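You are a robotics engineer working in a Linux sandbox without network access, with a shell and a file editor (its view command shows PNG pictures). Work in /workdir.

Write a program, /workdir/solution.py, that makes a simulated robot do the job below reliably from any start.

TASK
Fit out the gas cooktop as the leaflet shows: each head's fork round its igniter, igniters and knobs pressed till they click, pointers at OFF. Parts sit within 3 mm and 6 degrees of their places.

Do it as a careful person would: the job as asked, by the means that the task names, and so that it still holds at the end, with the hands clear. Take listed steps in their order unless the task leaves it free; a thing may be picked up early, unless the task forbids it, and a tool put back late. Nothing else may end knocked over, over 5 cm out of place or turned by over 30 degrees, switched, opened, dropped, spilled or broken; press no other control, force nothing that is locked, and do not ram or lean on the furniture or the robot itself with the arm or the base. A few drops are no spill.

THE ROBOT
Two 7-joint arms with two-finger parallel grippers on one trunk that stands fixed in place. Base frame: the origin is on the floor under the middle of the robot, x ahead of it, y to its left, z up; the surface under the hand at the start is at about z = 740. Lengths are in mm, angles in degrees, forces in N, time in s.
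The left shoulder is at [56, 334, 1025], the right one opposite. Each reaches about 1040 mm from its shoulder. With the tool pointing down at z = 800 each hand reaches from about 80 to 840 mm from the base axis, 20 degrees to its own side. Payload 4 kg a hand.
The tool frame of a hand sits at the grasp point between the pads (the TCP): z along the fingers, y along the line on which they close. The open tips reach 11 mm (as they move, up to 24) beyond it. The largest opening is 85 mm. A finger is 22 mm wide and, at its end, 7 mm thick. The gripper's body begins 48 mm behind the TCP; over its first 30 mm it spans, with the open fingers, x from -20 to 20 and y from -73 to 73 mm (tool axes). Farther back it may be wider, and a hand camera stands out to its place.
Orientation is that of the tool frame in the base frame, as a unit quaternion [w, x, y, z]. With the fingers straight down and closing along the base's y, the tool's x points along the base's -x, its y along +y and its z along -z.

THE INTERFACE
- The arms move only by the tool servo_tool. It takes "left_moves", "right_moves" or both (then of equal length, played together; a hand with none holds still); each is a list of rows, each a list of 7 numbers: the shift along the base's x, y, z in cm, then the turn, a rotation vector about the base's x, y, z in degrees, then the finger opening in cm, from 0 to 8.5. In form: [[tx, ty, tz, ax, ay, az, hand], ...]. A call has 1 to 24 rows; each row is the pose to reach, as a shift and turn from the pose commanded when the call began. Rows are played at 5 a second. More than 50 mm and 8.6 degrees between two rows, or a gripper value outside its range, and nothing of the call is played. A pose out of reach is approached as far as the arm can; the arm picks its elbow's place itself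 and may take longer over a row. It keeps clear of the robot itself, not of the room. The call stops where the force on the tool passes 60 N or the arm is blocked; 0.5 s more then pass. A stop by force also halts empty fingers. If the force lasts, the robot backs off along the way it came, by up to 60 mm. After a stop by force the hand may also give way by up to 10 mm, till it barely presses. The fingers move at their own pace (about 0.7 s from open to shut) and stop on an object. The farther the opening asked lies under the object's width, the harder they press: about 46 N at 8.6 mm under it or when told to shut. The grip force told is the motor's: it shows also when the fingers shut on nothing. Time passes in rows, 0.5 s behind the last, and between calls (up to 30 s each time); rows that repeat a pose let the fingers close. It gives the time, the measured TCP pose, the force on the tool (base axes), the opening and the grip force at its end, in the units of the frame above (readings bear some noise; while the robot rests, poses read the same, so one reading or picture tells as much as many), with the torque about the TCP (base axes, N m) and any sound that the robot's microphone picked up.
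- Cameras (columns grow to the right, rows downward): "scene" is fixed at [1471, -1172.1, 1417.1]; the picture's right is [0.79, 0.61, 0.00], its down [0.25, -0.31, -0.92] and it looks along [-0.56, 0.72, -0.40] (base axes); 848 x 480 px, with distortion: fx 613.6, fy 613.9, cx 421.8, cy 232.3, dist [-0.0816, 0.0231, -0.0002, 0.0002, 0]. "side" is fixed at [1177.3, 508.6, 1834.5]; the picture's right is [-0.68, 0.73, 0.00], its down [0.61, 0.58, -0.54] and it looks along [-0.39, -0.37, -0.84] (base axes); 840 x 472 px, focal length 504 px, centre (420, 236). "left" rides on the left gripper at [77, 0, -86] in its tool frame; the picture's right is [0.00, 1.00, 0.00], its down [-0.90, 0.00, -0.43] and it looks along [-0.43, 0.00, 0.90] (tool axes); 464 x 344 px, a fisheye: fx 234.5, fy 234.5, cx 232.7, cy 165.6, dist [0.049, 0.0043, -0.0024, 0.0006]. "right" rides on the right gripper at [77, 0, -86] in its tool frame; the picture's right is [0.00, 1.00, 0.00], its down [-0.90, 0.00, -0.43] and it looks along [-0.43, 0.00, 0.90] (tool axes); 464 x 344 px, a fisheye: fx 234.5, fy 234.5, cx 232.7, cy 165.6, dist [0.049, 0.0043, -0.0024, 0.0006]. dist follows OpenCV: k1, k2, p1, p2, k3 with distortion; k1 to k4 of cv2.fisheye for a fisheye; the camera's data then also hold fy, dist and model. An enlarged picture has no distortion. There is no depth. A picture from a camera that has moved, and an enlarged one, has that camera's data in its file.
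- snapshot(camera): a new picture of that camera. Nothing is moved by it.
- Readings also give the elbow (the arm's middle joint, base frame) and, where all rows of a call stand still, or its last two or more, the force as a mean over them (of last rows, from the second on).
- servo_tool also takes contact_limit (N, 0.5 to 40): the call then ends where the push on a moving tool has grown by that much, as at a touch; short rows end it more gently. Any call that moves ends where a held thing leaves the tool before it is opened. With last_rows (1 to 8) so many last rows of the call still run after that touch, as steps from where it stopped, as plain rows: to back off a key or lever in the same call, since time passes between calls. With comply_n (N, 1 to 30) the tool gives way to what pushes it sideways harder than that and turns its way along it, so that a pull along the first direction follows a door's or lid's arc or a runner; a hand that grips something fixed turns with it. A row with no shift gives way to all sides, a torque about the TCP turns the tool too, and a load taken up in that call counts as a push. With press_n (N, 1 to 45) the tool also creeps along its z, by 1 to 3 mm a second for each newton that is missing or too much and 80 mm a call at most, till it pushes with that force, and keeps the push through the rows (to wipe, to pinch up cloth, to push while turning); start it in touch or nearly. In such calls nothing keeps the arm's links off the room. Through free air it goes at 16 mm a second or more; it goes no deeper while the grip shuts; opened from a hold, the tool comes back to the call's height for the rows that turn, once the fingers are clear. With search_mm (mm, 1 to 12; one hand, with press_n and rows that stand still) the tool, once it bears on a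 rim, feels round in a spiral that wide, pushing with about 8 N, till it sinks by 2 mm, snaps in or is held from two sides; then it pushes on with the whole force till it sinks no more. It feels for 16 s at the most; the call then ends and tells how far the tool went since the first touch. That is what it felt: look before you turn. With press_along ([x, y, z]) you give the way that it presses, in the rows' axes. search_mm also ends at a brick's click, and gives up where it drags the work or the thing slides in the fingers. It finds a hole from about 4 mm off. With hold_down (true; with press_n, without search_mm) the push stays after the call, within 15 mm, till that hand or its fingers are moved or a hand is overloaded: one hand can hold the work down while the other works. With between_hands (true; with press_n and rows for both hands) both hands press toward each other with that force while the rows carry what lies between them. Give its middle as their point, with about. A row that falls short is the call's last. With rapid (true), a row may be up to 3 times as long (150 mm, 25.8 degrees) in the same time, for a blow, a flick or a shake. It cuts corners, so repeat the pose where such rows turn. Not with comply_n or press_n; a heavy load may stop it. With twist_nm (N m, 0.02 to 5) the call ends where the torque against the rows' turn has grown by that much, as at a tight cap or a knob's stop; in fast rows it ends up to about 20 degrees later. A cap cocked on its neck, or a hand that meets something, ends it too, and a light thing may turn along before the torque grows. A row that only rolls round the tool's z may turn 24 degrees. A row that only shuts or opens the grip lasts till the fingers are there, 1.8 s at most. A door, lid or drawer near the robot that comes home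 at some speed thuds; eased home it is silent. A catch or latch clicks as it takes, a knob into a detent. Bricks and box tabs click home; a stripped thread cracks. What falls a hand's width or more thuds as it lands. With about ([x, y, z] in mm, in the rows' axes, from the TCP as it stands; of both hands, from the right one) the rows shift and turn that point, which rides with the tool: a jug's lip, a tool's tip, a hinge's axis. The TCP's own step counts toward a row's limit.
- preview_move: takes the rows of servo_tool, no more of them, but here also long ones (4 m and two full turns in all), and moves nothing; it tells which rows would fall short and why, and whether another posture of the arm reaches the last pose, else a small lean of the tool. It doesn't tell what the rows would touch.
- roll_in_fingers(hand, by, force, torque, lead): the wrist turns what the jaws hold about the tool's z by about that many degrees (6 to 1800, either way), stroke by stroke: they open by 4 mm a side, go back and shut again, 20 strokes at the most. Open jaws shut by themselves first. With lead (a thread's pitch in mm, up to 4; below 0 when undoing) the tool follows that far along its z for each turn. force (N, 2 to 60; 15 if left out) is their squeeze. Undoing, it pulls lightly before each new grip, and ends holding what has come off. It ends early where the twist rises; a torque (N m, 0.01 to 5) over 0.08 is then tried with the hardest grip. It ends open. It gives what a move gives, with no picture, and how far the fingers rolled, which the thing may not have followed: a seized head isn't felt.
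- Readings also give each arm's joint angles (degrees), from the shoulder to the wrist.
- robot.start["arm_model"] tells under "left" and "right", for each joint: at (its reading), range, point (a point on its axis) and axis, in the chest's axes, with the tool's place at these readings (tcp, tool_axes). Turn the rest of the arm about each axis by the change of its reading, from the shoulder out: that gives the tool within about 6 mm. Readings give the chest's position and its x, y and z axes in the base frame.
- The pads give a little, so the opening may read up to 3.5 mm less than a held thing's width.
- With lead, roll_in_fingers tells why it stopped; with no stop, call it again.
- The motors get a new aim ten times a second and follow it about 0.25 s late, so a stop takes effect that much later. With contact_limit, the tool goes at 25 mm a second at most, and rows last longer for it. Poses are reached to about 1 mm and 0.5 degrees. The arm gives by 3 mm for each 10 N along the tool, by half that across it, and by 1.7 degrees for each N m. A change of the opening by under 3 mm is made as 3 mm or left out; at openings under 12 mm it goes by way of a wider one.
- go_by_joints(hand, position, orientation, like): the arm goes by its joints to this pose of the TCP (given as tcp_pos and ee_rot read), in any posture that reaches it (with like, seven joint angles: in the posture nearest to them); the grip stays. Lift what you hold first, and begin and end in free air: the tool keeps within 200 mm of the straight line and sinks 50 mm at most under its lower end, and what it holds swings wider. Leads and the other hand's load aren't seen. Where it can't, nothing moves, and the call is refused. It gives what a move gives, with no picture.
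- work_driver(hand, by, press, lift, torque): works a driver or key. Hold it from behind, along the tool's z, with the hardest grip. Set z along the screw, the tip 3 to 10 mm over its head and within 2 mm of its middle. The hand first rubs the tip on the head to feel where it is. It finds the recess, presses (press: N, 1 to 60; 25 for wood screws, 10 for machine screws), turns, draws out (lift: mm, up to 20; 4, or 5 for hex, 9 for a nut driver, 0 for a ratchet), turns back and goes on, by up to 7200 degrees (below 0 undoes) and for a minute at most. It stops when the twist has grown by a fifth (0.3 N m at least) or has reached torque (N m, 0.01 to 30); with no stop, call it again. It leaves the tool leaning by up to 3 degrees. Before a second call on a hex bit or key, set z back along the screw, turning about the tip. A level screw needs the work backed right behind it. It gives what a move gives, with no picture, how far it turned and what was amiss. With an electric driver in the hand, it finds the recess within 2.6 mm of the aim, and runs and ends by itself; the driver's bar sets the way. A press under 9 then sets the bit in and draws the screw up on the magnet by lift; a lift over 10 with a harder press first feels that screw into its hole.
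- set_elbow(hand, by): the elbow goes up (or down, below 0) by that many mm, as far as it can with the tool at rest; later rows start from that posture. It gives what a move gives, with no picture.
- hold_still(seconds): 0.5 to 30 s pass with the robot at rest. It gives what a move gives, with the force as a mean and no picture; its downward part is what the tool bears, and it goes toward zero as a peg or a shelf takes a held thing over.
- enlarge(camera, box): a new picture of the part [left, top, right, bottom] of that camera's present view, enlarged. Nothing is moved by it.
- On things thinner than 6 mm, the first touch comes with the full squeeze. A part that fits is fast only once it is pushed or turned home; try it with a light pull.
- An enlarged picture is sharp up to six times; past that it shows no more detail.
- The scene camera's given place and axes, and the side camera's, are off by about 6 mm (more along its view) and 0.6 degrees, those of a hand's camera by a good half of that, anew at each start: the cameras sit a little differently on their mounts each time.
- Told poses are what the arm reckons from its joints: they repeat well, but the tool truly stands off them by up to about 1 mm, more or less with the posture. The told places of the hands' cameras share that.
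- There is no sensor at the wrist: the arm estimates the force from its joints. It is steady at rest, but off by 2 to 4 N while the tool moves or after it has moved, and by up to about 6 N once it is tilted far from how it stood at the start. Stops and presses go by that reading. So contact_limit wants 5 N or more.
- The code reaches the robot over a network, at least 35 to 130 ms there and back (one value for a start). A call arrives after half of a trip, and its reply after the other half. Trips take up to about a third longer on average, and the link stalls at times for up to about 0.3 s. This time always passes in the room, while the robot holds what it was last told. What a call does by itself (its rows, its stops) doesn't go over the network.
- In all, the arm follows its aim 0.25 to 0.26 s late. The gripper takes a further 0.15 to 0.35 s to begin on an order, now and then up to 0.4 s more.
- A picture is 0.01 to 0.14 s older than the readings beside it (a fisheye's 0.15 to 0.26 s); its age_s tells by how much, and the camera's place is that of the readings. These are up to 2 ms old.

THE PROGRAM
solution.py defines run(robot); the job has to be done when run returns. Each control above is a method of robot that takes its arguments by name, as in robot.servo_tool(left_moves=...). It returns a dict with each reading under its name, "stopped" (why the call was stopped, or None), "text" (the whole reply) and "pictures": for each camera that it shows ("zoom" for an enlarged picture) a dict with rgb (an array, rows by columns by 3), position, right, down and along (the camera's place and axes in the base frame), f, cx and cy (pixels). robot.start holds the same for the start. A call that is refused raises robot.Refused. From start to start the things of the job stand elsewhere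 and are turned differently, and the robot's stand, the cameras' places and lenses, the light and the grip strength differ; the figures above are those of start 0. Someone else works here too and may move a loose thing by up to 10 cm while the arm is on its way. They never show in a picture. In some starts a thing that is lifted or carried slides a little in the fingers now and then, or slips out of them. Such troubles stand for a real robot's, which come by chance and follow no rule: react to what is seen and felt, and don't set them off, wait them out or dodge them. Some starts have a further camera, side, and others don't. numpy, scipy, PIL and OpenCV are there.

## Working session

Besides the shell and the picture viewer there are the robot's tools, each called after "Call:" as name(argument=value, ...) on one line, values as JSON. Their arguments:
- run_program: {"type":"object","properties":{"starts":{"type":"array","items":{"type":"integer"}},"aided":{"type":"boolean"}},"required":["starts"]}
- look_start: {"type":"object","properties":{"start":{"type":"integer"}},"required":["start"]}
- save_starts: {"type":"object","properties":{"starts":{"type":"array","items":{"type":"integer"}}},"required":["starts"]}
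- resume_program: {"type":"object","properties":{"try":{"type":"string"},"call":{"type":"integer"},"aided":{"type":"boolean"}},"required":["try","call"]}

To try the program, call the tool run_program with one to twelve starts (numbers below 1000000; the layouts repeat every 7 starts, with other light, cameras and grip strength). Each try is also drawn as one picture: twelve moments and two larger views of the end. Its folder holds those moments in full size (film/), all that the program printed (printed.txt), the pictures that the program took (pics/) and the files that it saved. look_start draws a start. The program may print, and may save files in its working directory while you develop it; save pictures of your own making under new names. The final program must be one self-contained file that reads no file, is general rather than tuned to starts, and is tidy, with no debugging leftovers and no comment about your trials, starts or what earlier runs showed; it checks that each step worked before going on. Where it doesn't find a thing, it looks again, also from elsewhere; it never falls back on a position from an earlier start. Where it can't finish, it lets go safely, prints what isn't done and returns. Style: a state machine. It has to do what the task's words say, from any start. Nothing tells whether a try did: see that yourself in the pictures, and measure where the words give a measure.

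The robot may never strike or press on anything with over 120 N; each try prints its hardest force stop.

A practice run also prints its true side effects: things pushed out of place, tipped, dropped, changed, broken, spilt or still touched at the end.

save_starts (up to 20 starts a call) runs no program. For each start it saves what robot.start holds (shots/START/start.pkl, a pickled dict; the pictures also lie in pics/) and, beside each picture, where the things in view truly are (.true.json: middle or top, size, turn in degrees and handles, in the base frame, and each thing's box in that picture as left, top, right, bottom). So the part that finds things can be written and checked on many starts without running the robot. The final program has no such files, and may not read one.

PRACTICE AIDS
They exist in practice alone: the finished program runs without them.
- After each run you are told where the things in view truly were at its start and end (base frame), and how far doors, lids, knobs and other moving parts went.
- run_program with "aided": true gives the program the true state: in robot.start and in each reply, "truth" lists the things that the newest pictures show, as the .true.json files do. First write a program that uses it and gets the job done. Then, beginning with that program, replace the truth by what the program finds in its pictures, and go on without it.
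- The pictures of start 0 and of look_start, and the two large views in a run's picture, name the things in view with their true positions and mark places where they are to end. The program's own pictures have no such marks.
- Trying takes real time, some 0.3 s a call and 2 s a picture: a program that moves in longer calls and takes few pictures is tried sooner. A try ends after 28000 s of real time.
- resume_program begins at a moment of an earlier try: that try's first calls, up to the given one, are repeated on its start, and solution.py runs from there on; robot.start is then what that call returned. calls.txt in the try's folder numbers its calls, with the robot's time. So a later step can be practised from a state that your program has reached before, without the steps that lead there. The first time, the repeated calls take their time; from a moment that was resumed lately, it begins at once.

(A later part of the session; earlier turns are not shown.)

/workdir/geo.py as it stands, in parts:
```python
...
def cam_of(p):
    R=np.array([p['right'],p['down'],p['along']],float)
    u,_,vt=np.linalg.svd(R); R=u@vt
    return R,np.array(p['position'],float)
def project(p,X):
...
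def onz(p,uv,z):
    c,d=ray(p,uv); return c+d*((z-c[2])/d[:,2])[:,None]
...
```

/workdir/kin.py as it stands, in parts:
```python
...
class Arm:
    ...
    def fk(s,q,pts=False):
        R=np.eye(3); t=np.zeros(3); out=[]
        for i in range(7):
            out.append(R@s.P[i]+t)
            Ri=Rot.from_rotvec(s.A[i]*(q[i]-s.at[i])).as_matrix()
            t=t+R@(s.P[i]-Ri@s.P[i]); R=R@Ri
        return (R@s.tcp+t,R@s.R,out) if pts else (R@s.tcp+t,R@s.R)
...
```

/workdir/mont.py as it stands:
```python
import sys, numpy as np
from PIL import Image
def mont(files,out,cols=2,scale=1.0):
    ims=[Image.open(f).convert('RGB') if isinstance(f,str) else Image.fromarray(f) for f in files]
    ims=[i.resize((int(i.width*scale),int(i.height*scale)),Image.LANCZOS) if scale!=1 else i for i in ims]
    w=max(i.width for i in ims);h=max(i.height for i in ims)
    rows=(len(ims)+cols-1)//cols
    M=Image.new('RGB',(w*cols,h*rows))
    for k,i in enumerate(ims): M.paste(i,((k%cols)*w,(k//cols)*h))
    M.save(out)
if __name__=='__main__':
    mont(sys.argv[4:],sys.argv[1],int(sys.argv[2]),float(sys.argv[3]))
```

View /workdir/v/a.png

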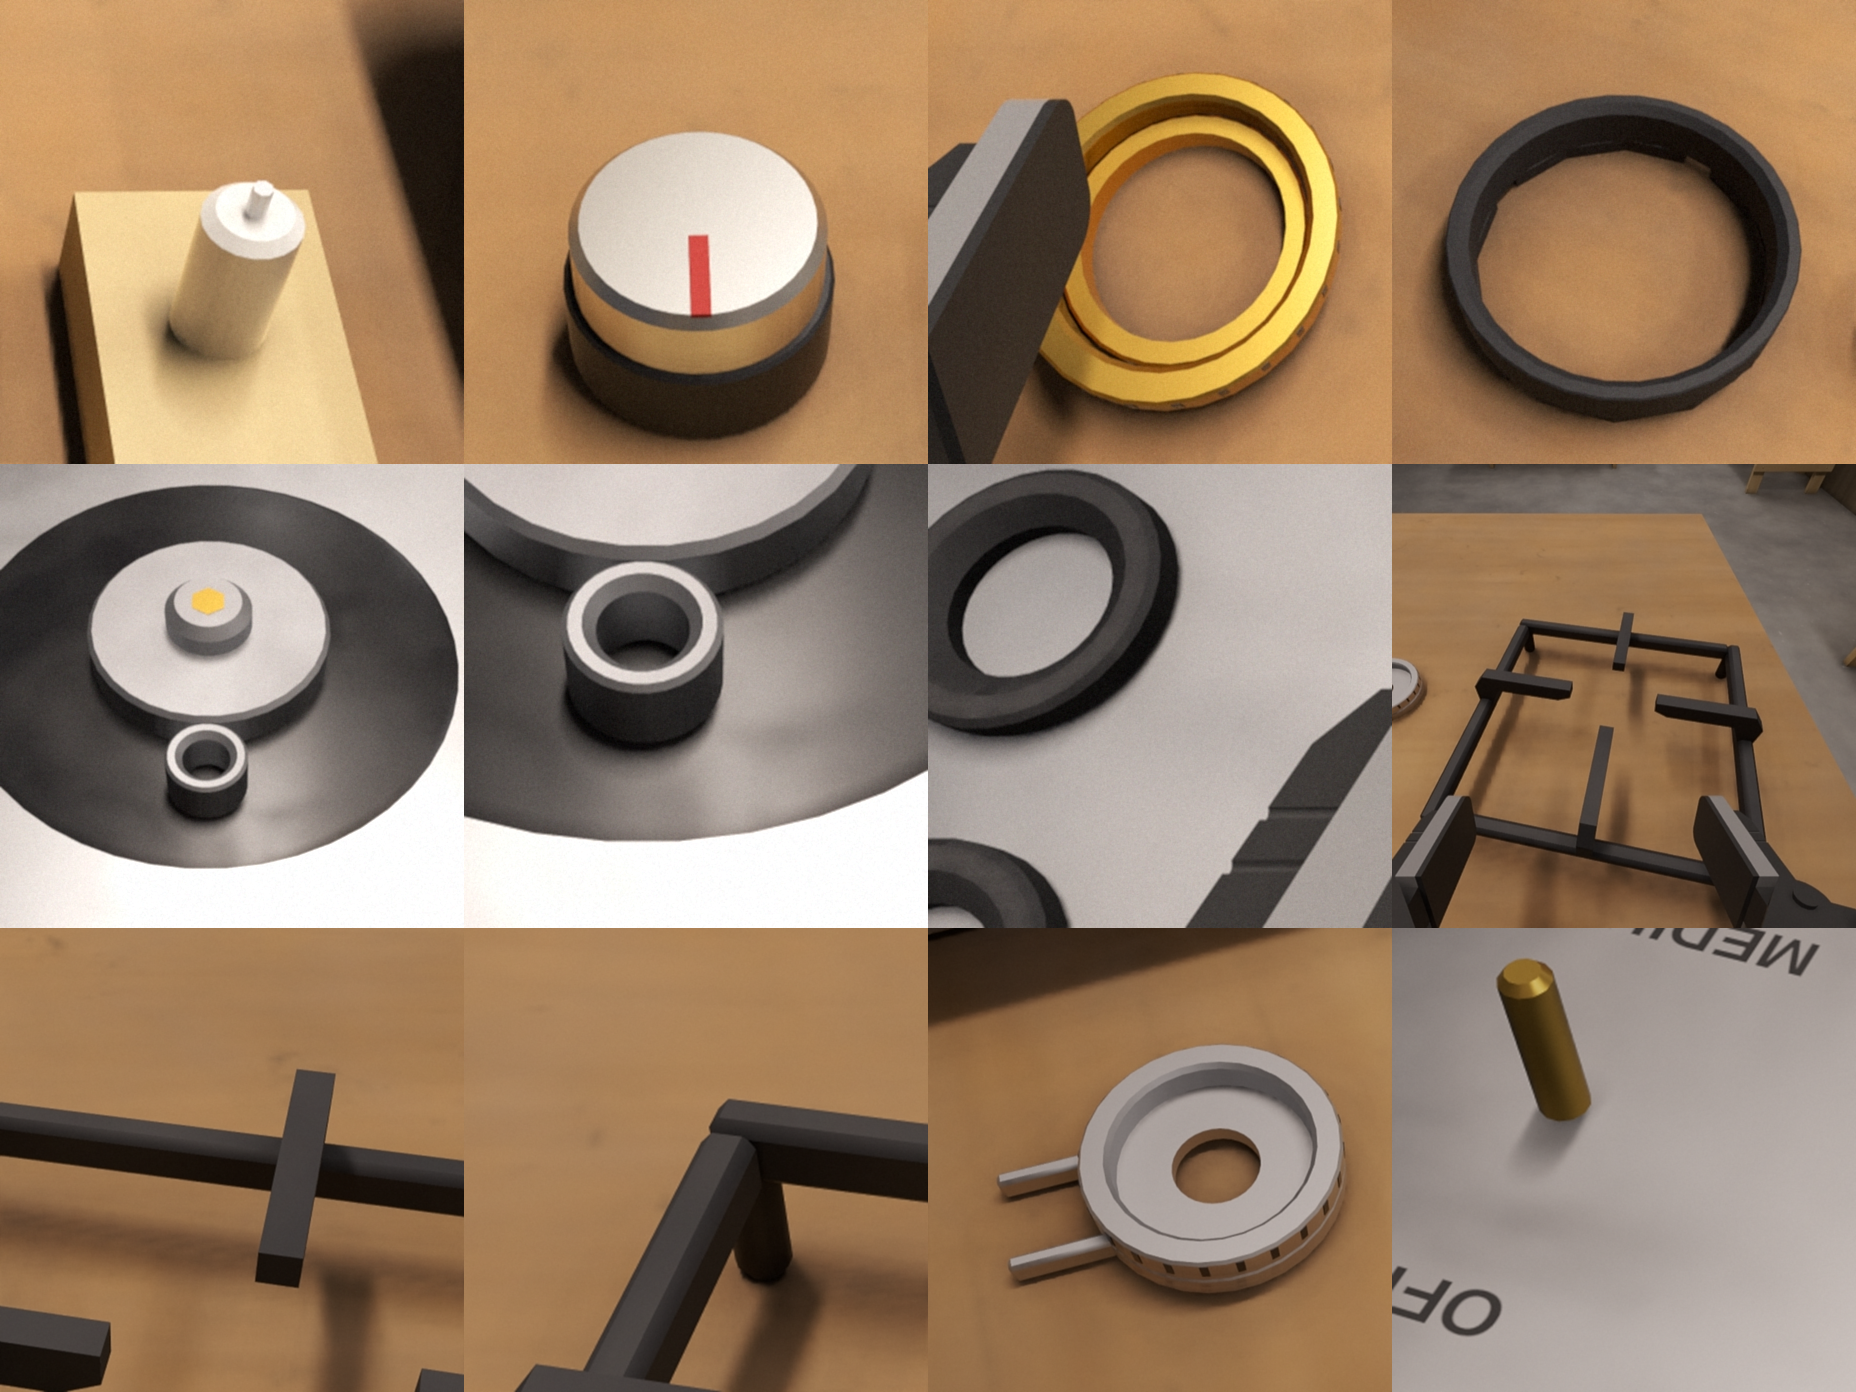

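View /workdir/v/b.png

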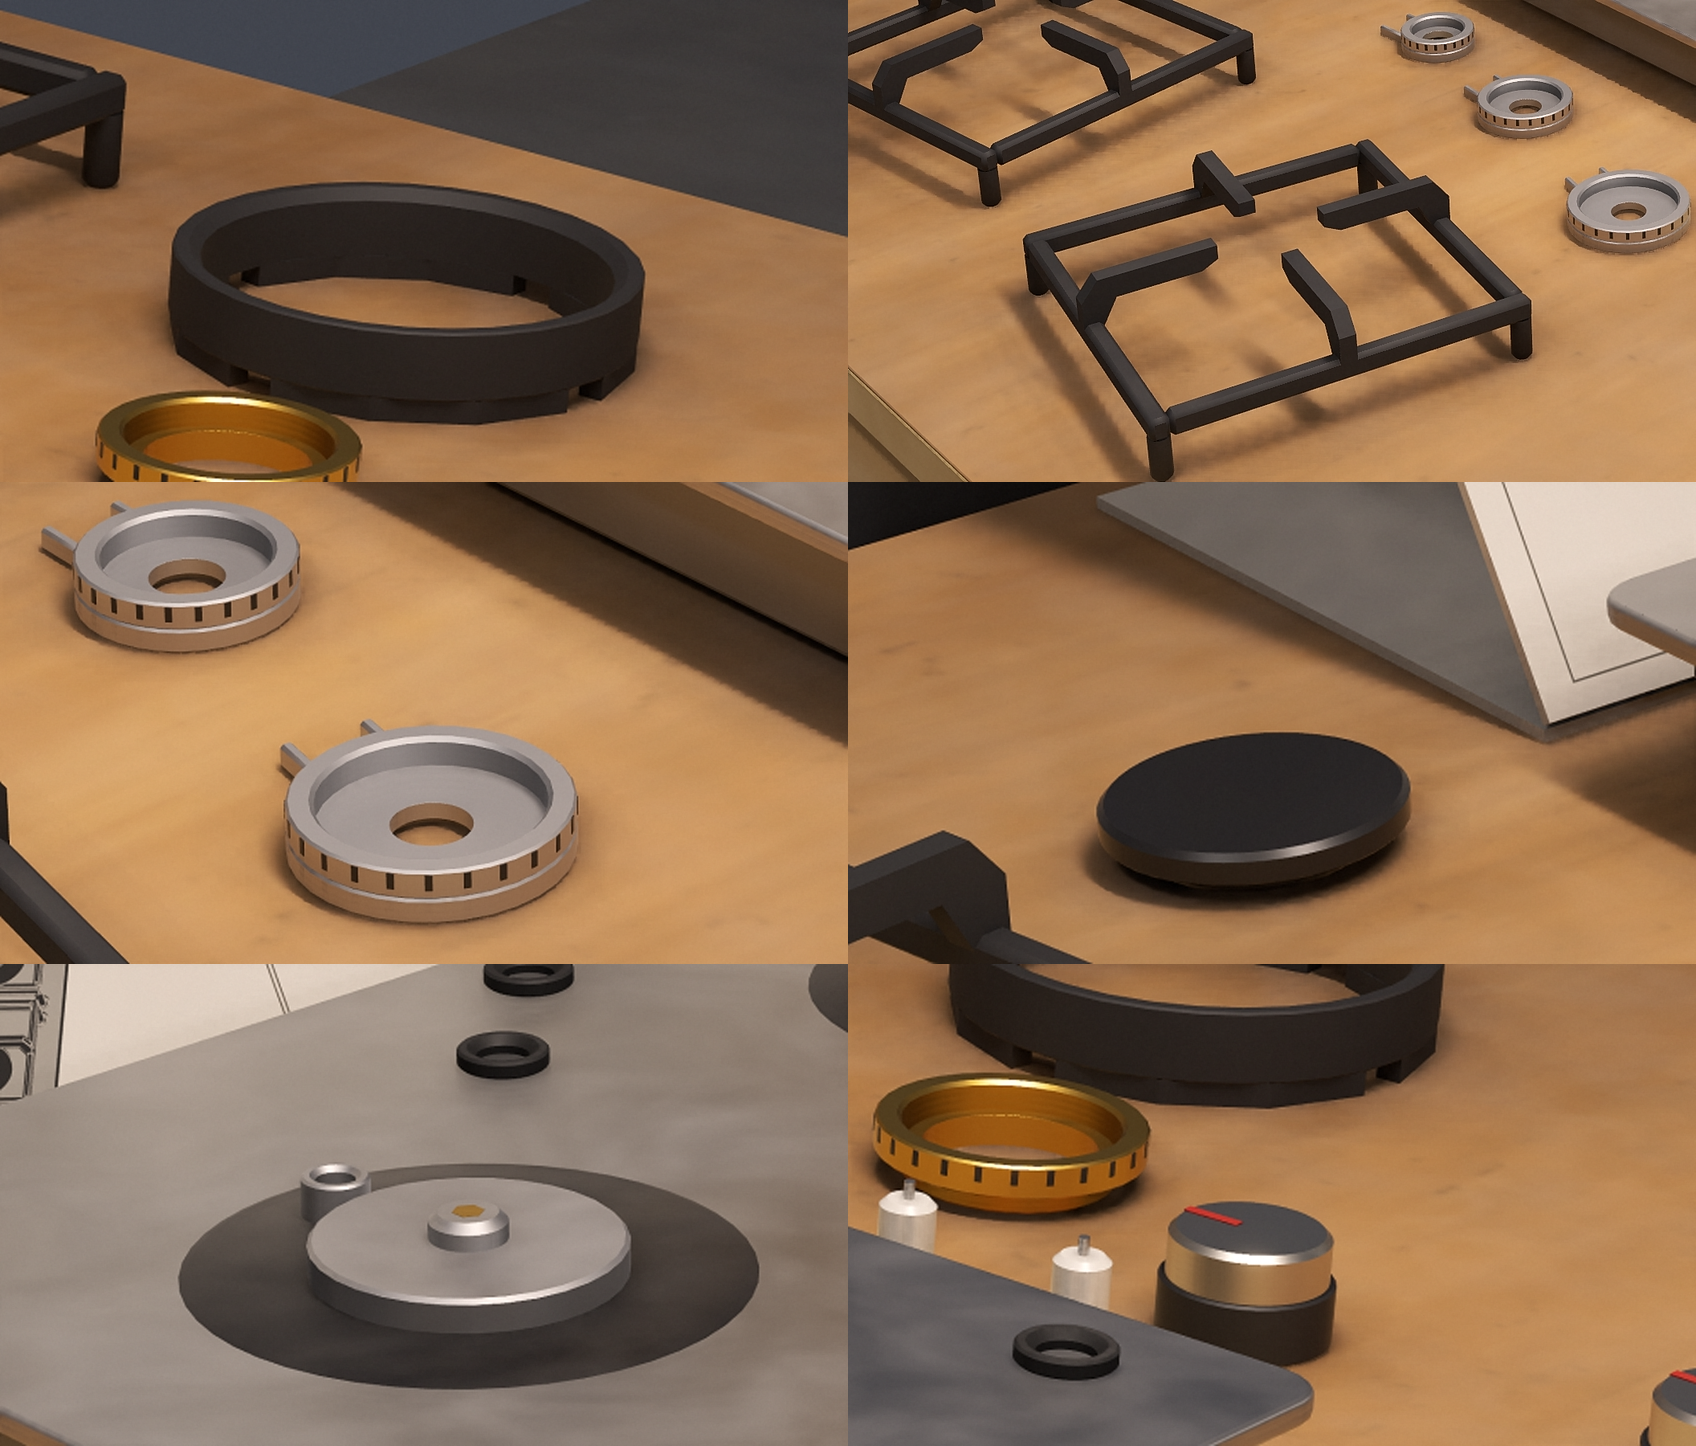

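```bash
cd /workdir; cat > ba.py <<'E'
import numpy as np, cv2, pickle
from geo import *
from kin import Arm
from scipy.optimize import least_squares
from scipy.ndimage import map_coordinates
from mont import mont
def corrected(p,e):
    R,c=cam_of(p); Rt=p['tcp'][1]
    R2=R@Rt@Rot.from_rotvec(e[3:]).as_matrix().T@Rt.T
    q=dict(p); q['right'],q['down'],q['along']=R2; q['position']=c+Rt@e[:3]; return q
def circ(x,y,z,r,n=48):
    a=(np.arange(n)+.5)*2*np.pi/n
    return np.c_[x+r*np.cos(a),y+r*np.sin(a),np.full(n,z)],np.c_[-np.sin(a),np.cos(a),np.zeros(n)]
def prep(p,s=1.0):
    if 'L' not in p: p['L']=cv2.GaussianBlur(np.sqrt(p['rgb'].astype(np.float32)+4)*16,(0,0),s)
    return p['L']
def normals(p,P,T):
    uv=project(p,P); t=project(p,P+0.05*T)-uv; t/=np.linalg.norm(t,axis=1,keepdims=True)
    return uv,np.c_[t[:,1],-t[:,0]]
def search(p,uv,n,w,thr=3,pol=0):
    L=prep(p); s=np.arange(-w-1,w+1.01,0.5)
    pts=(uv[:,None]+n[:,None]*s[None,:,None]).astype(np.float32)
    v=cv2.remap(L,pts[...,0],pts[...,1],cv2.INTER_CUBIC)
    d=v[:,2:]-v[:,:-2]; g=np.linalg.norm(d,axis=2)/np.sqrt(3) if not pol else np.maximum(0,pol*d.mean(2)); s=s[1:-1]
    k=np.argmax(g[:,1:-1],1)+1; i=np.arange(len(k)); a,b,c=g[i,k-1],g[i,k],g[i,k+1]
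    off=s[k]+0.5*0.5*(a-c)/np.minimum(a-2*b+c,-1e-6)
    ok=(b>thr)&(b>=a)&(b>=c)&(uv.min(1)>w+2)&(uv[:,0]<L.shape[1]-w-3)&(uv[:,1]<L.shape[0]-w-3)
    return uv+n*off[:,None],ok
def draw(p,curves,sc=1):
    im=cv2.resize(p['rgb'],None,fx=sc,fy=sc,interpolation=cv2.INTER_CUBIC)
    for P in curves:
        for u in project(p,P):
            if abs(u).max()<3000: cv2.circle(im,tuple(((u+.5)*sc*8-4).astype(int)),6,(0,255,0),-1,cv2.LINE_AA,3)
    return im
L=pickle.load(open('runs/003_start1/log.pkl','rb'))+[p for p in pickle.load(open('runs/004_start1/log.pkl','rb')) if 'hand' in p]
E
python3 - <<'E'
from ba import *
d=pickle.load(open('shots/1/start.pkl','rb')); a=Arm(d['arm_model']['left'],np.array(d['chest position']))
print(np.round(a.fk(np.radians([76.1, 74.4, 69.8, 119.2, -148.4, 36.9, 82.5]),True)[2]))
for p in L[:3]+L[-3:]:
    R,c=cam_of(p); t,Rt=p['tcp']; print(p['hand'],(Rt.T@(c-t)).round(2),(R@Rt).round(4).tolist())
print([(i,p['name']) for i,p in enumerate(L)])
def loc(X): return np.round([X[1]-12,655-X[0],X[2]],1)
N={p['name']:p for p in L}
for nm,uvs in dict(medium=[(219,244),(239,304),(143,412),(430,253),(387,326),(39,163),(20,115),(303,58),(287,10)],small=[(223,251),(241,299),(303,76),(49,171),(395,331),(410,374)],large=[(233,234),(215,304),(63,48),(130,56),(53,99),(406,134),(71,332),(324,398)],spindles=[(90,195),(227,231),(365,270)]).items():
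    for z in (770,775):
        print(nm,z,[loc(X)[:2].tolist() for X in onz(N[nm],uvs,z)])
E
```

```text
[[  60.  330.  896.]
 [  65.  331. 1025.]
 [ 120.  136. 1081.]
 [ 167.  -63. 1132.]
 [ 312.   55. 1038.]
 [ 386.  116.  994.]
 [ 522.  111.  896.]]
left [ 76.25  -0.27 -84.82] [[0.0016, 1.0, -0.0009], [-0.9028, 0.001, -0.43], [-0.43, 0.0015, 0.9028]]
left [ 76.25  -0.27 -84.82] [[0.0016, 1.0, -0.0011], [-0.9028, 0.001, -0.43], [-0.43, 0.0016, 0.9028]]
left [ 76.16  -0.17 -84.87] [[0.0016, 1.0, -0.0011], [-0.9029, 0.001, -0.4298], [-0.4298, 0.0017, 0.9029]]
right [ 77.25   0.99 -86.36] [[0.0015, 1.0, -0.0004], [-0.9015, 0.0011, -0.4329], [-0.4329, 0.001, 0.9015]]
right [ 77.3    0.94 -86.24] [[0.0018, 1.0, -0.0009], [-0.9012, 0.0012, -0.4335], [-0.4335, 0.0016, 0.9012]]
right [ 77.32   1.03 -86.13] [[0.0018, 1.0, -0.001], [-0.9009, 0.0012, -0.434], [-0.4339, 0.0017, 0.9009]]
[(0, 'rack'), (1, 'flame'), (2, 'knob'), (3, 'flame2'), (4, 'cap'), (5, 'wok'), (6, 'wok2'), (7, 'grate'), (8, 'medium'), (9, 'medium_z'), (10, 'small'), (11, 'small_z'), (12, 'mhead'), (13, 'shead'), (14, 'lhead'), (15, 'spindles'), (16, 'spindle'), (17, 'large'), (18, 'large_z'), (19, 'ign'), (20, 'knob'), (21, 'flame'), (22, 'wok'), (23, 'small'), (24, 'socket'), (25, 'cup'), (26, 'cal'), (27, 'cal_m'), (28, 'cal_s'), (29, 'cal'), (30, 'cal_m'), (31, 'cal_s'), (32, 'cal'), (33, 'cal_m'), (34, 'cal_s'), (35, 'grate_l'), (36, 'grate'), (37, 'grate_z'), (38, 'grate_c'), (39, 'mhead'), (40, 'spindle'), (41, 'cal'), (42, 'cal_l'), (43, 'cal_k'), (44, 'cal'), (45, 'cal_l'), (46, 'cal_k'), (47, 'cal'), (48, 'cal_l'), (49, 'cal_k')]
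medium 770 [[107.0, 110.9], [107.9, 153.7], [198.7, 203.7], [-25.2, 164.8], [16.4, 202.9], [200.2, 21.8], [199.8, -9.6], [17.3, 20.1], [18.0, -9.5]]
medium 775 [[106.9, 111.0], [107.8, 153.2], [197.1, 202.3], [-23.1, 164.1], [17.8, 201.6], [198.6, 23.4], [198.2, -7.5], [18.7, 21.7], [19.4, -7.4]]
small 770 [[103.9, -80.2], [99.9, -67.5], [85.0, -135.0], [143.8, -102.6], [68.0, -59.8], [65.7, -49.4]]
small 775 [[103.8, -76.2], [99.9, -64.0], [85.5, -129.3], [142.4, -97.9], [69.0, -56.5], [66.8, -46.4]]
large 770 [[-107.8, 71.9], [-108.1, 120.9], [26.2, -11.9], [-15.9, -18.3], [26.3, 19.5], [-200.0, -19.0], [-15.9, 166.0], [-200.4, 166.0]]
large 775 [[-107.9, 72.0], [-108.1, 120.3], [24.0, -10.4], [-17.4, -16.7], [24.1, 20.5], [-198.6, -17.3], [-17.5, 164.7], [-199.0, 164.7]]
spindles 770 [[-40.8, -165.2], [-108.9, -165.8], [-177.4, -165.1]]
spindles 775 [[-42.5, -163.8], [-109.4, -164.4], [-176.5, -163.8]]
```

```bash
cd /workdir; cat > ba1.py <<'E'
from ba import *
import sys
def W(P,c):
    a=np.radians(c[2]); R=np.array([[np.cos(a),-np.sin(a),0],[np.sin(a),np.cos(a),0],[0,0,1]]); return P[0]@R.T+[c[0],c[1],0],P[1]@R.T
def loc(X): return np.round([X[1]-12,655-X[0],X[2]],1)
if __name__=='__main__':
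  for i,uvs in {8:[(219,244),(239,304),(143,412),(430,253),(387,326),(39,163),(20,115),(303,58),(287,10)],10:[(223,251),(241,299),(303,76),(49,171),(395,331),(410,374)],17:[(233,234),(215,304),(63,48),(130,56),(53,99),(406,134),(71,332),(324,398)],15:[(90,195),(227,231),(365,270)]}.items():
    for z in (786,790):
        print(i,z,[loc(X)[:2].tolist() for X in onz(L[i],uvs,z)])
  mont([L[i]['rgb'] for i in (26,27,28,29,41,42,43,47)],'v/a.png',4,0.8)
E
python3 ba1.py
```

```text
8 786 [[106.7, 111.4], [107.6, 152.0], [193.7, 199.4], [-18.6, 162.5], [20.9, 198.6], [195.1, 26.9], [194.8, -2.9], [21.7, 25.3], [22.3, -2.8]]
8 790 [[106.6, 111.5], [107.5, 151.6], [192.5, 198.3], [-17.0, 161.9], [22.0, 197.6], [193.9, 28.1], [193.5, -1.2], [22.8, 26.6], [23.4, -1.1]]
10 786 [[106.3, -87.4], [105.9, -54.5], [20.3, -175.2], [193.9, -173.4], [19.3, -1.4], [19.5, 28.1]]
10 790 [[106.4, -86.8], [106.0, -54.3], [21.6, -173.3], [192.9, -171.6], [20.7, -2.0], [20.8, 27.1]]
17 786 [[-108.0, 72.4], [-108.3, 119.0], [19.1, -7.0], [-20.8, -13.1], [19.2, 22.8], [-195.4, -13.7], [-20.8, 161.7], [-195.8, 161.8]]
17 790 [[-108.0, 72.6], [-108.3, 118.5], [17.3, -5.8], [-22.0, -11.8], [17.5, 23.6], [-194.3, -12.4], [-22.1, 160.7], [-194.7, 160.7]]
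15 786 [[-46.3, -160.9], [-110.3, -161.5], [-174.6, -160.8]]
15 790 [[-47.7, -159.8], [-110.6, -160.4], [-173.9, -159.8]]
```

View /workdir/v/a.png

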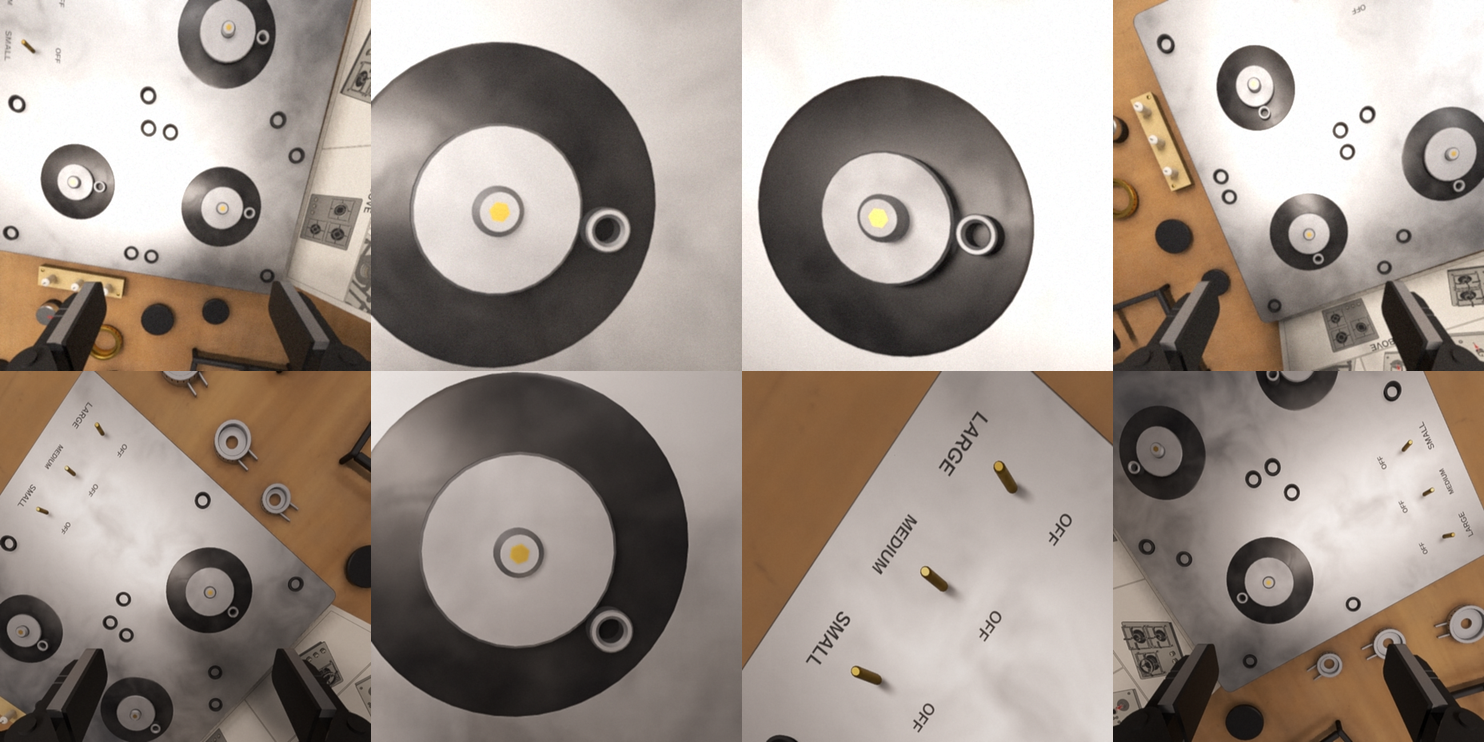

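```bash
cd /workdir; cat > ba2.py <<'E'
from ba import *
from ba1 import W
V=[L[i] for i in (8,9,10,11,15,16,17,18,23,24,25,26,27,28,29,30,31,32,33,34,40,41,42,43,44,45,46,47,48,49)]
G=dict(cx=655,cy=12,yaw=90,z0=784,Lx=-108,Ly=74,Mx=107,My=112,Sx=107,Sy=-87,rL=62,rM=56,rS=51,bL=34,bM=29,bS=24,bz=8,sr=7,sz=14,dL=45,dM=40,dS=34,ki=5.4,ko=7.2,kz=10,cup=86,ci=6,co=10.2,cz=4,k0=-173,k1=-110,k2=-47,ky=-160,kr=2,kzz=22)
for h in 'lr':
    for i in range(6): G[h+str(i)]=0
for i in range(len(V)):
    for k in range(3): G[f'v{i}_{k}']=0
names=list(G)
def curves(g,p,stage):
    out=[]; c=(g['cx'],g['cy'],g['yaw']); cam=np.array(p['position'])
    for b in 'LMS':
        x,y=g[b+'x'],g[b+'y']; z=g['z0']
        out.append((W(circ(x,y,z,g['r'+b]),c),+1,'drip'))
        for sx in(-1,1):
            for sy in(-1,1):
                P,T=W(circ(x+sx*g['cup'],y+sy*g['cup'],z,g['co'],16),c); N=np.c_[T[:,1],-T[:,0],T[:,2]]
                back=((cam-P)*N).sum(1)<0; P[back,2]+=g['cz']
                if stage>0: out.append(((P,T),+1,'cup'))
        if stage>1:
            out.append((W(circ(x,y,z+g['bz'],g['b'+b]),c),-1,'base'))
            out.append((W(circ(x,y,z+g['sz'],g['sr'],24),c),-1,'spigot'))
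            out.append((W(circ(x,y+g['d'+b],z+g['kz'],g['ki'],24),c),+1,'si'))
            out.append((W(circ(x,y+g['d'+b],z+g['kz'],g['ko'],24),c),-1,'so'))
    if stage>1:
        for k in '012': out.append((W(circ(g['k'+k],g['ky'],g['z0']+g['kzz'],g['kr'],12),c),-1,'sp'))
    return out
def camv(g,i):
    p=V[i]; h=p['hand'][0]; q=corrected(p,np.array([g[h+str(k)]*(1 if k<3 else np.pi/180) for k in range(6)]))
    q['position']=q['position']+[g[f'v{i}_{k}'] for k in range(3)]; return q
for p in V: prep(p)
def run(G,stage,wmm,free):
    obs=[]
    for i in range(len(V)):
        q=camv(G,i); cs=curves(G,q,stage); P=np.vstack([c[0][0] for c in cs]); T=np.vstack([c[0][1] for c in cs]); pol=np.concatenate([[c[1]]*len(c[0][0]) for c in cs])
        uv,n=normals(q,P,T); R,c=cam_of(q); dep=(P-c)@R[2]; w=int(max(2,wmm*q['f']/(q['position'][2]-785)))
        a=project(q,P+0.1*np.c_[T[:,1],-T[:,0],T[:,2]])-uv; n*=np.sign((a*n).sum(1))[:,None]*pol[:,None]
        uv=np.clip(uv,-999,2000); m,ok=search(q,uv,n,w,5,1); ok&=dep>20; obs.append((m[ok],n[ok],ok))
    def f(x,only=False):
        g=dict(G); g.update(zip(free,x)); r=[]
        for i,(m,n,ok) in enumerate(obs):
            q=camv(g,i); P=np.vstack([c[0][0] for c in curves(g,V[i],stage)])[ok]
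            r.append(((project(q,P)-m)*n).sum(1))
        if only: return r
        r+= [np.array([g[k]/3 for k in free if k[0] in 'lr' and k[1:] in '012']),np.array([g[k]/.3 for k in free if k[0] in 'lr' and k[1:] in '345']),np.array([g[k]/.5 for k in free if k[0]=='v'])]
        return np.concatenate(r)
    s=least_squares(f,[G[k] for k in free],loss='soft_l1',f_scale=0.7,max_nfev=8)
    G.update(zip(free,s.x)); print(stage,wmm,[(round(float(np.median(abs(r))),2) if len(r) else None) for r in f(s.x,True)])
if __name__=='__main__':
    cam=[h+str(i) for h in 'lr' for i in range(6)]
    f0=cam+['z0','Lx','Ly','Mx','My','Sx','Sy','rL','rM','rS']
    run(G,0,8,f0); run(G,0,4,f0); run(G,1,2.5,f0+['co','cup','yaw']); run(G,1,1.5,f0+['co','cup','yaw','cz'])
    print({k:round(float(v),2) for k,v in G.items() if k[0]!='v'})
    pickle.dump(G,open('G.pkl','wb'))
    mont([draw(camv(G,i),[c[0][0] for c in curves(G,V[i],2)]) for i in (1,3,7,8,9,5,20,21)],'v/a.png',4)
E
time python3 ba2.py
```

```text
0 8 [1.54, 2.1, 0.3, 1.92, None, None, 0.77, 1.65, 8.14, 10.12, None, 0.45, 0.51, 0.58, 0.62, 0.38, 0.52, 0.53, 1.16, 1.06, None, 0.36, 1.21, None, 0.24, 0.72, None, 0.67, 0.78, None]
0 4 [1.55, 3.23, 0.44, 1.09, None, None, 0.63, 1.59, 1.89, 2.48, None, 0.33, 0.7, 0.57, 0.56, 0.52, 0.25, 0.47, 0.12, 0.14, None, 0.32, 0.36, None, 0.19, 0.83, None, 0.63, 0.33, None]
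1 2.5 [1.41, 3.21, 0.53, 1.7, None, None, 0.72, 1.48, 1.01, 2.38, 1.8, 0.36, 0.94, 0.67, 0.43, 0.62, 0.31, 0.38, 0.14, 0.24, None, 0.39, 0.65, 0.55, 0.22, 0.79, None, 0.62, 0.47, None]
1 1.5 [1.31, 3.5, 0.62, 1.89, None, None, 0.74, 1.68, 1.23, 1.55, 0.94, 0.35, 0.7, 0.66, 0.4, 0.4, 0.26, 0.38, 0.15, 0.25, None, 0.35, 0.68, 0.34, 0.2, 0.8, None, 0.61, 0.53, None]
{'cx': 655.0, 'cy': 12.0, 'yaw': 90.27, 'z0': 784.43, 'Lx': -105.9, 'Ly': 73.88, 'Mx': 105.21, 'My': 109.47, 'Sx': 105.08, 'Sy': -90.98, 'rL': 61.07, 'rM': 55.89, 'rS': 50.84, 'bL': 34.0, 'bM': 29.0, 'bS': 24.0, 'bz': 8.0, 'sr': 7.0, 'sz': 14.0, 'dL': 45.0, 'dM': 40.0, 'dS': 34.0, 'ki': 5.4, 'ko': 7.2, 'kz': 10.0, 'cup': 85.85, 'ci': 6.0, 'co': 10.03, 'cz': 3.42, 'k0': -173.0, 'k1': -110.0, 'k2': -47.0, 'ky': -160.0, 'kr': 2.0, 'kzz': 22.0, 'l0': 3.52, 'l1': 0.53, 'l2': 3.94, 'l3': 0.02, 'l4': -0.2, 'l5': 0.08, 'r0': 0.95, 'r1': -2.88, 'r2': 5.06, 'r3': -0.22, 'r4': -0.23, 'r5': -0.42}
real	0m15.520s
user	0m17.412s
sys	0m0.168s
```

View /workdir/v/a.png

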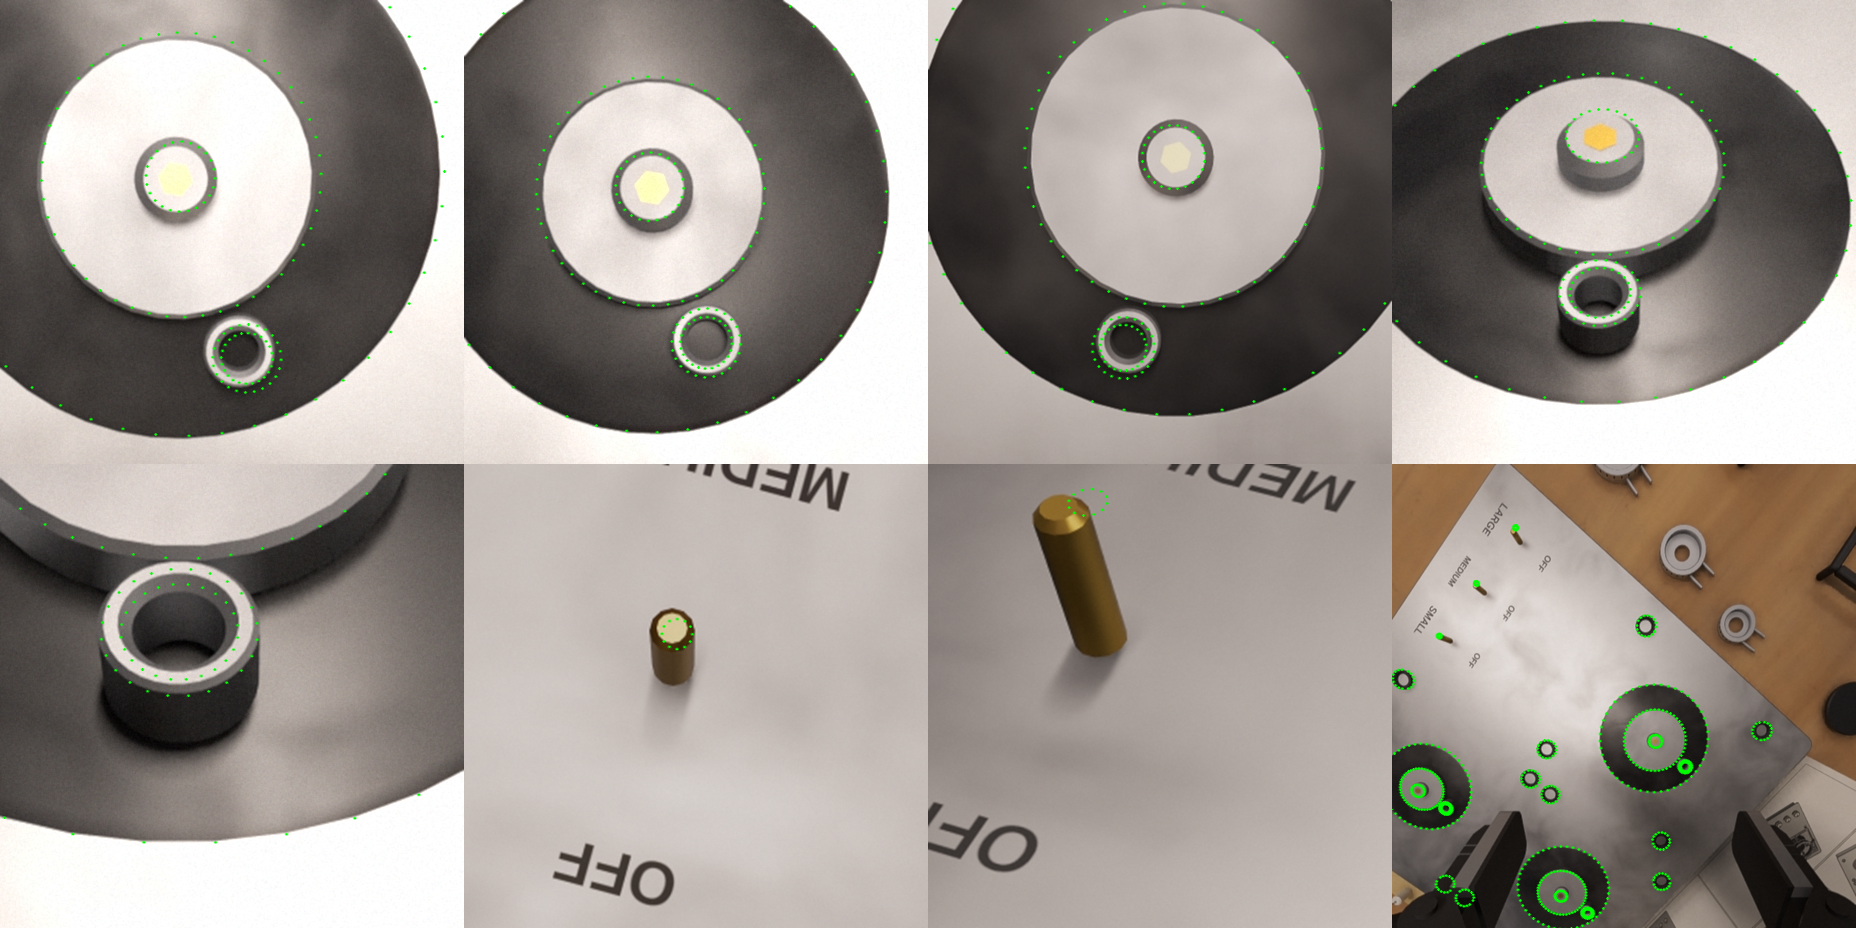

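```bash
cd /workdir; cat > ba3.py <<'E'
from ba2 import *
G=pickle.load(open('G.pkl','rb'))
cam=[h+str(i) for h in 'lr' for i in range(6)]; vs=[k for k in G if k[0]=='v']
G.update(cx=656,cy=12,Lx=-105,Ly=75,Mx=105,My=110,Sx=105,Sy=-90,k0=-172,k1=-109,k2=-46,ky=-160,dL=44,dM=39,dS=34,sr=6.3,ki=5.8,ko=7.3)
f0=cam+['z0','cx','cy','yaw','rL','rM','rS','co','cz']+vs
run(G,1,2,f0)
f1=f0+'bL bM bS bz sr sz dL dM dS ki ko kz k0 k1 k2 ky kzz kr'.split()
run(G,2,1.2,f1); run(G,2,.8,f1);run(G,2,.6,f1+['Ly','My','Mx','Sx','cup'])
print({k:round(float(v),2) for k,v in G.items() if k[0]!='v'})
print(np.round([G[k] for k in vs],1).reshape(-1,3).tolist())
pickle.dump(G,open('G2.pkl','wb'))
mont([draw(camv(G,i),[c[0][0] for c in curves(G,V[i],2)]) for i in (1,4,9,10,5,20,23,26)],'v/a.png',4)
E
time python3 ba3.py
```

```text
1 2 [0.33, 0.1, 0.28, 0.13, None, None, 0.31, 0.09, 0.2, 3.11, 1.28, 0.29, 0.19, 0.28, 0.33, 0.12, 0.19, 0.32, 0.14, 0.12, None, 0.19, 0.19, 0.4, 0.26, 0.22, None, 0.24, 0.09, None]
2 1.2 [0.33, 0.34, 0.24, 0.33, 1.06, 2.92, 0.26, 0.29, 0.43, 1.69, 1.52, 0.47, 0.21, 0.18, 0.44, 0.21, 0.17, 0.43, 0.23, 0.18, 4.44, 0.35, 0.21, 0.74, 0.37, 0.18, 1.28, 0.33, 0.24, 0.81]
2 0.8 [0.36, 0.29, 0.26, 0.25, 0.26, 0.32, 0.29, 0.32, 0.3, 1.22, 1.82, 0.48, 0.17, 0.18, 0.46, 0.2, 0.12, 0.47, 0.23, 0.15, 0.27, 0.39, 0.2, 1.02, 0.42, 0.18, 0.19, 0.37, 0.18, 0.41]
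2 0.6 [0.25, 0.28, 0.21, 0.23, 0.35, 0.17, 0.24, 0.31, 0.34, 0.92, 1.22, 0.44, 0.18, 0.16, 0.45, 0.17, 0.11, 0.45, 0.18, 0.14, 0.92, 0.37, 0.18, 1.2, 0.38, 0.17, 0.43, 0.34, 0.16, 0.1]
{'cx': 656.23, 'cy': 11.51, 'yaw': 90.29, 'z0': 784.0, 'Lx': -105.0, 'Ly': 75.61, 'Mx': 105.67, 'My': 110.59, 'Sx': 105.65, 'Sy': -90.0, 'rL': 60.99, 'rM': 55.82, 'rS': 50.84, 'bL': 33.12, 'bM': 28.1, 'bS': 23.1, 'bz': 8.03, 'sr': 6.55, 'sz': 13.71, 'dL': 43.14, 'dM': 38.09, 'dS': 33.03, 'ki': 5.47, 'ko': 7.14, 'kz': 9.46, 'cup': 85.83, 'ci': 6.0, 'co': 10.07, 'cz': 3.54, 'k0': -173.05, 'k1': -108.88, 'k2': -47.02, 'ky': -158.78, 'kr': 1.99, 'kzz': 22.81, 'l0': 3.02, 'l1': 0.32, 'l2': 4.64, 'l3': 0.01, 'l4': -0.14, 'l5': 0.04, 'r0': -0.89, 'r1': -1.29, 'r2': 5.67, 'r3': 0.06, 'r4': -0.03, 'r5': -0.16}
[[-0.1, -1.6, 0.5], [0.1, -1.3, 0.3], [0.1, 0.6, -0.1], [0.4, 0.4, 0.1], [-0.3, 0.3, 1.6], [0.3, 0.4, 0.1], [0.2, 0.9, -0.1], [0.1, 1.1, -0.1], [0.4, -0.5, -0.0], [0.5, -0.1, -1.3], [-0.1, 0.9, -1.4], [-0.2, 0.3, 0.5], [0.1, 0.1, -0.4], [0.6, -0.2, -0.4], [0.0, 0.5, 0.9], [-0.1, 0.0, 0.0], [0.2, -0.1, -0.3], [0.3, -0.1, 1.1], [-0.0, -0.2, -0.2], [0.1, -0.2, 0.5], [-0.4, 0.6, -0.0], [-1.1, -0.5, 0.7], [-0.7, -0.7, -0.1], [-0.3, -0.7, -0.1], [-0.1, 0.0, -0.3], [-0.5, -0.1, -0.4], [-0.2, -0.4, -0.1], [0.6, -0.7, 0.8], [-0.1, 0.5, 0.0], [-0.2, -0.0, -0.2]]
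real	1m53.359s
user	1m57.589s
sys	0m0.280s
```

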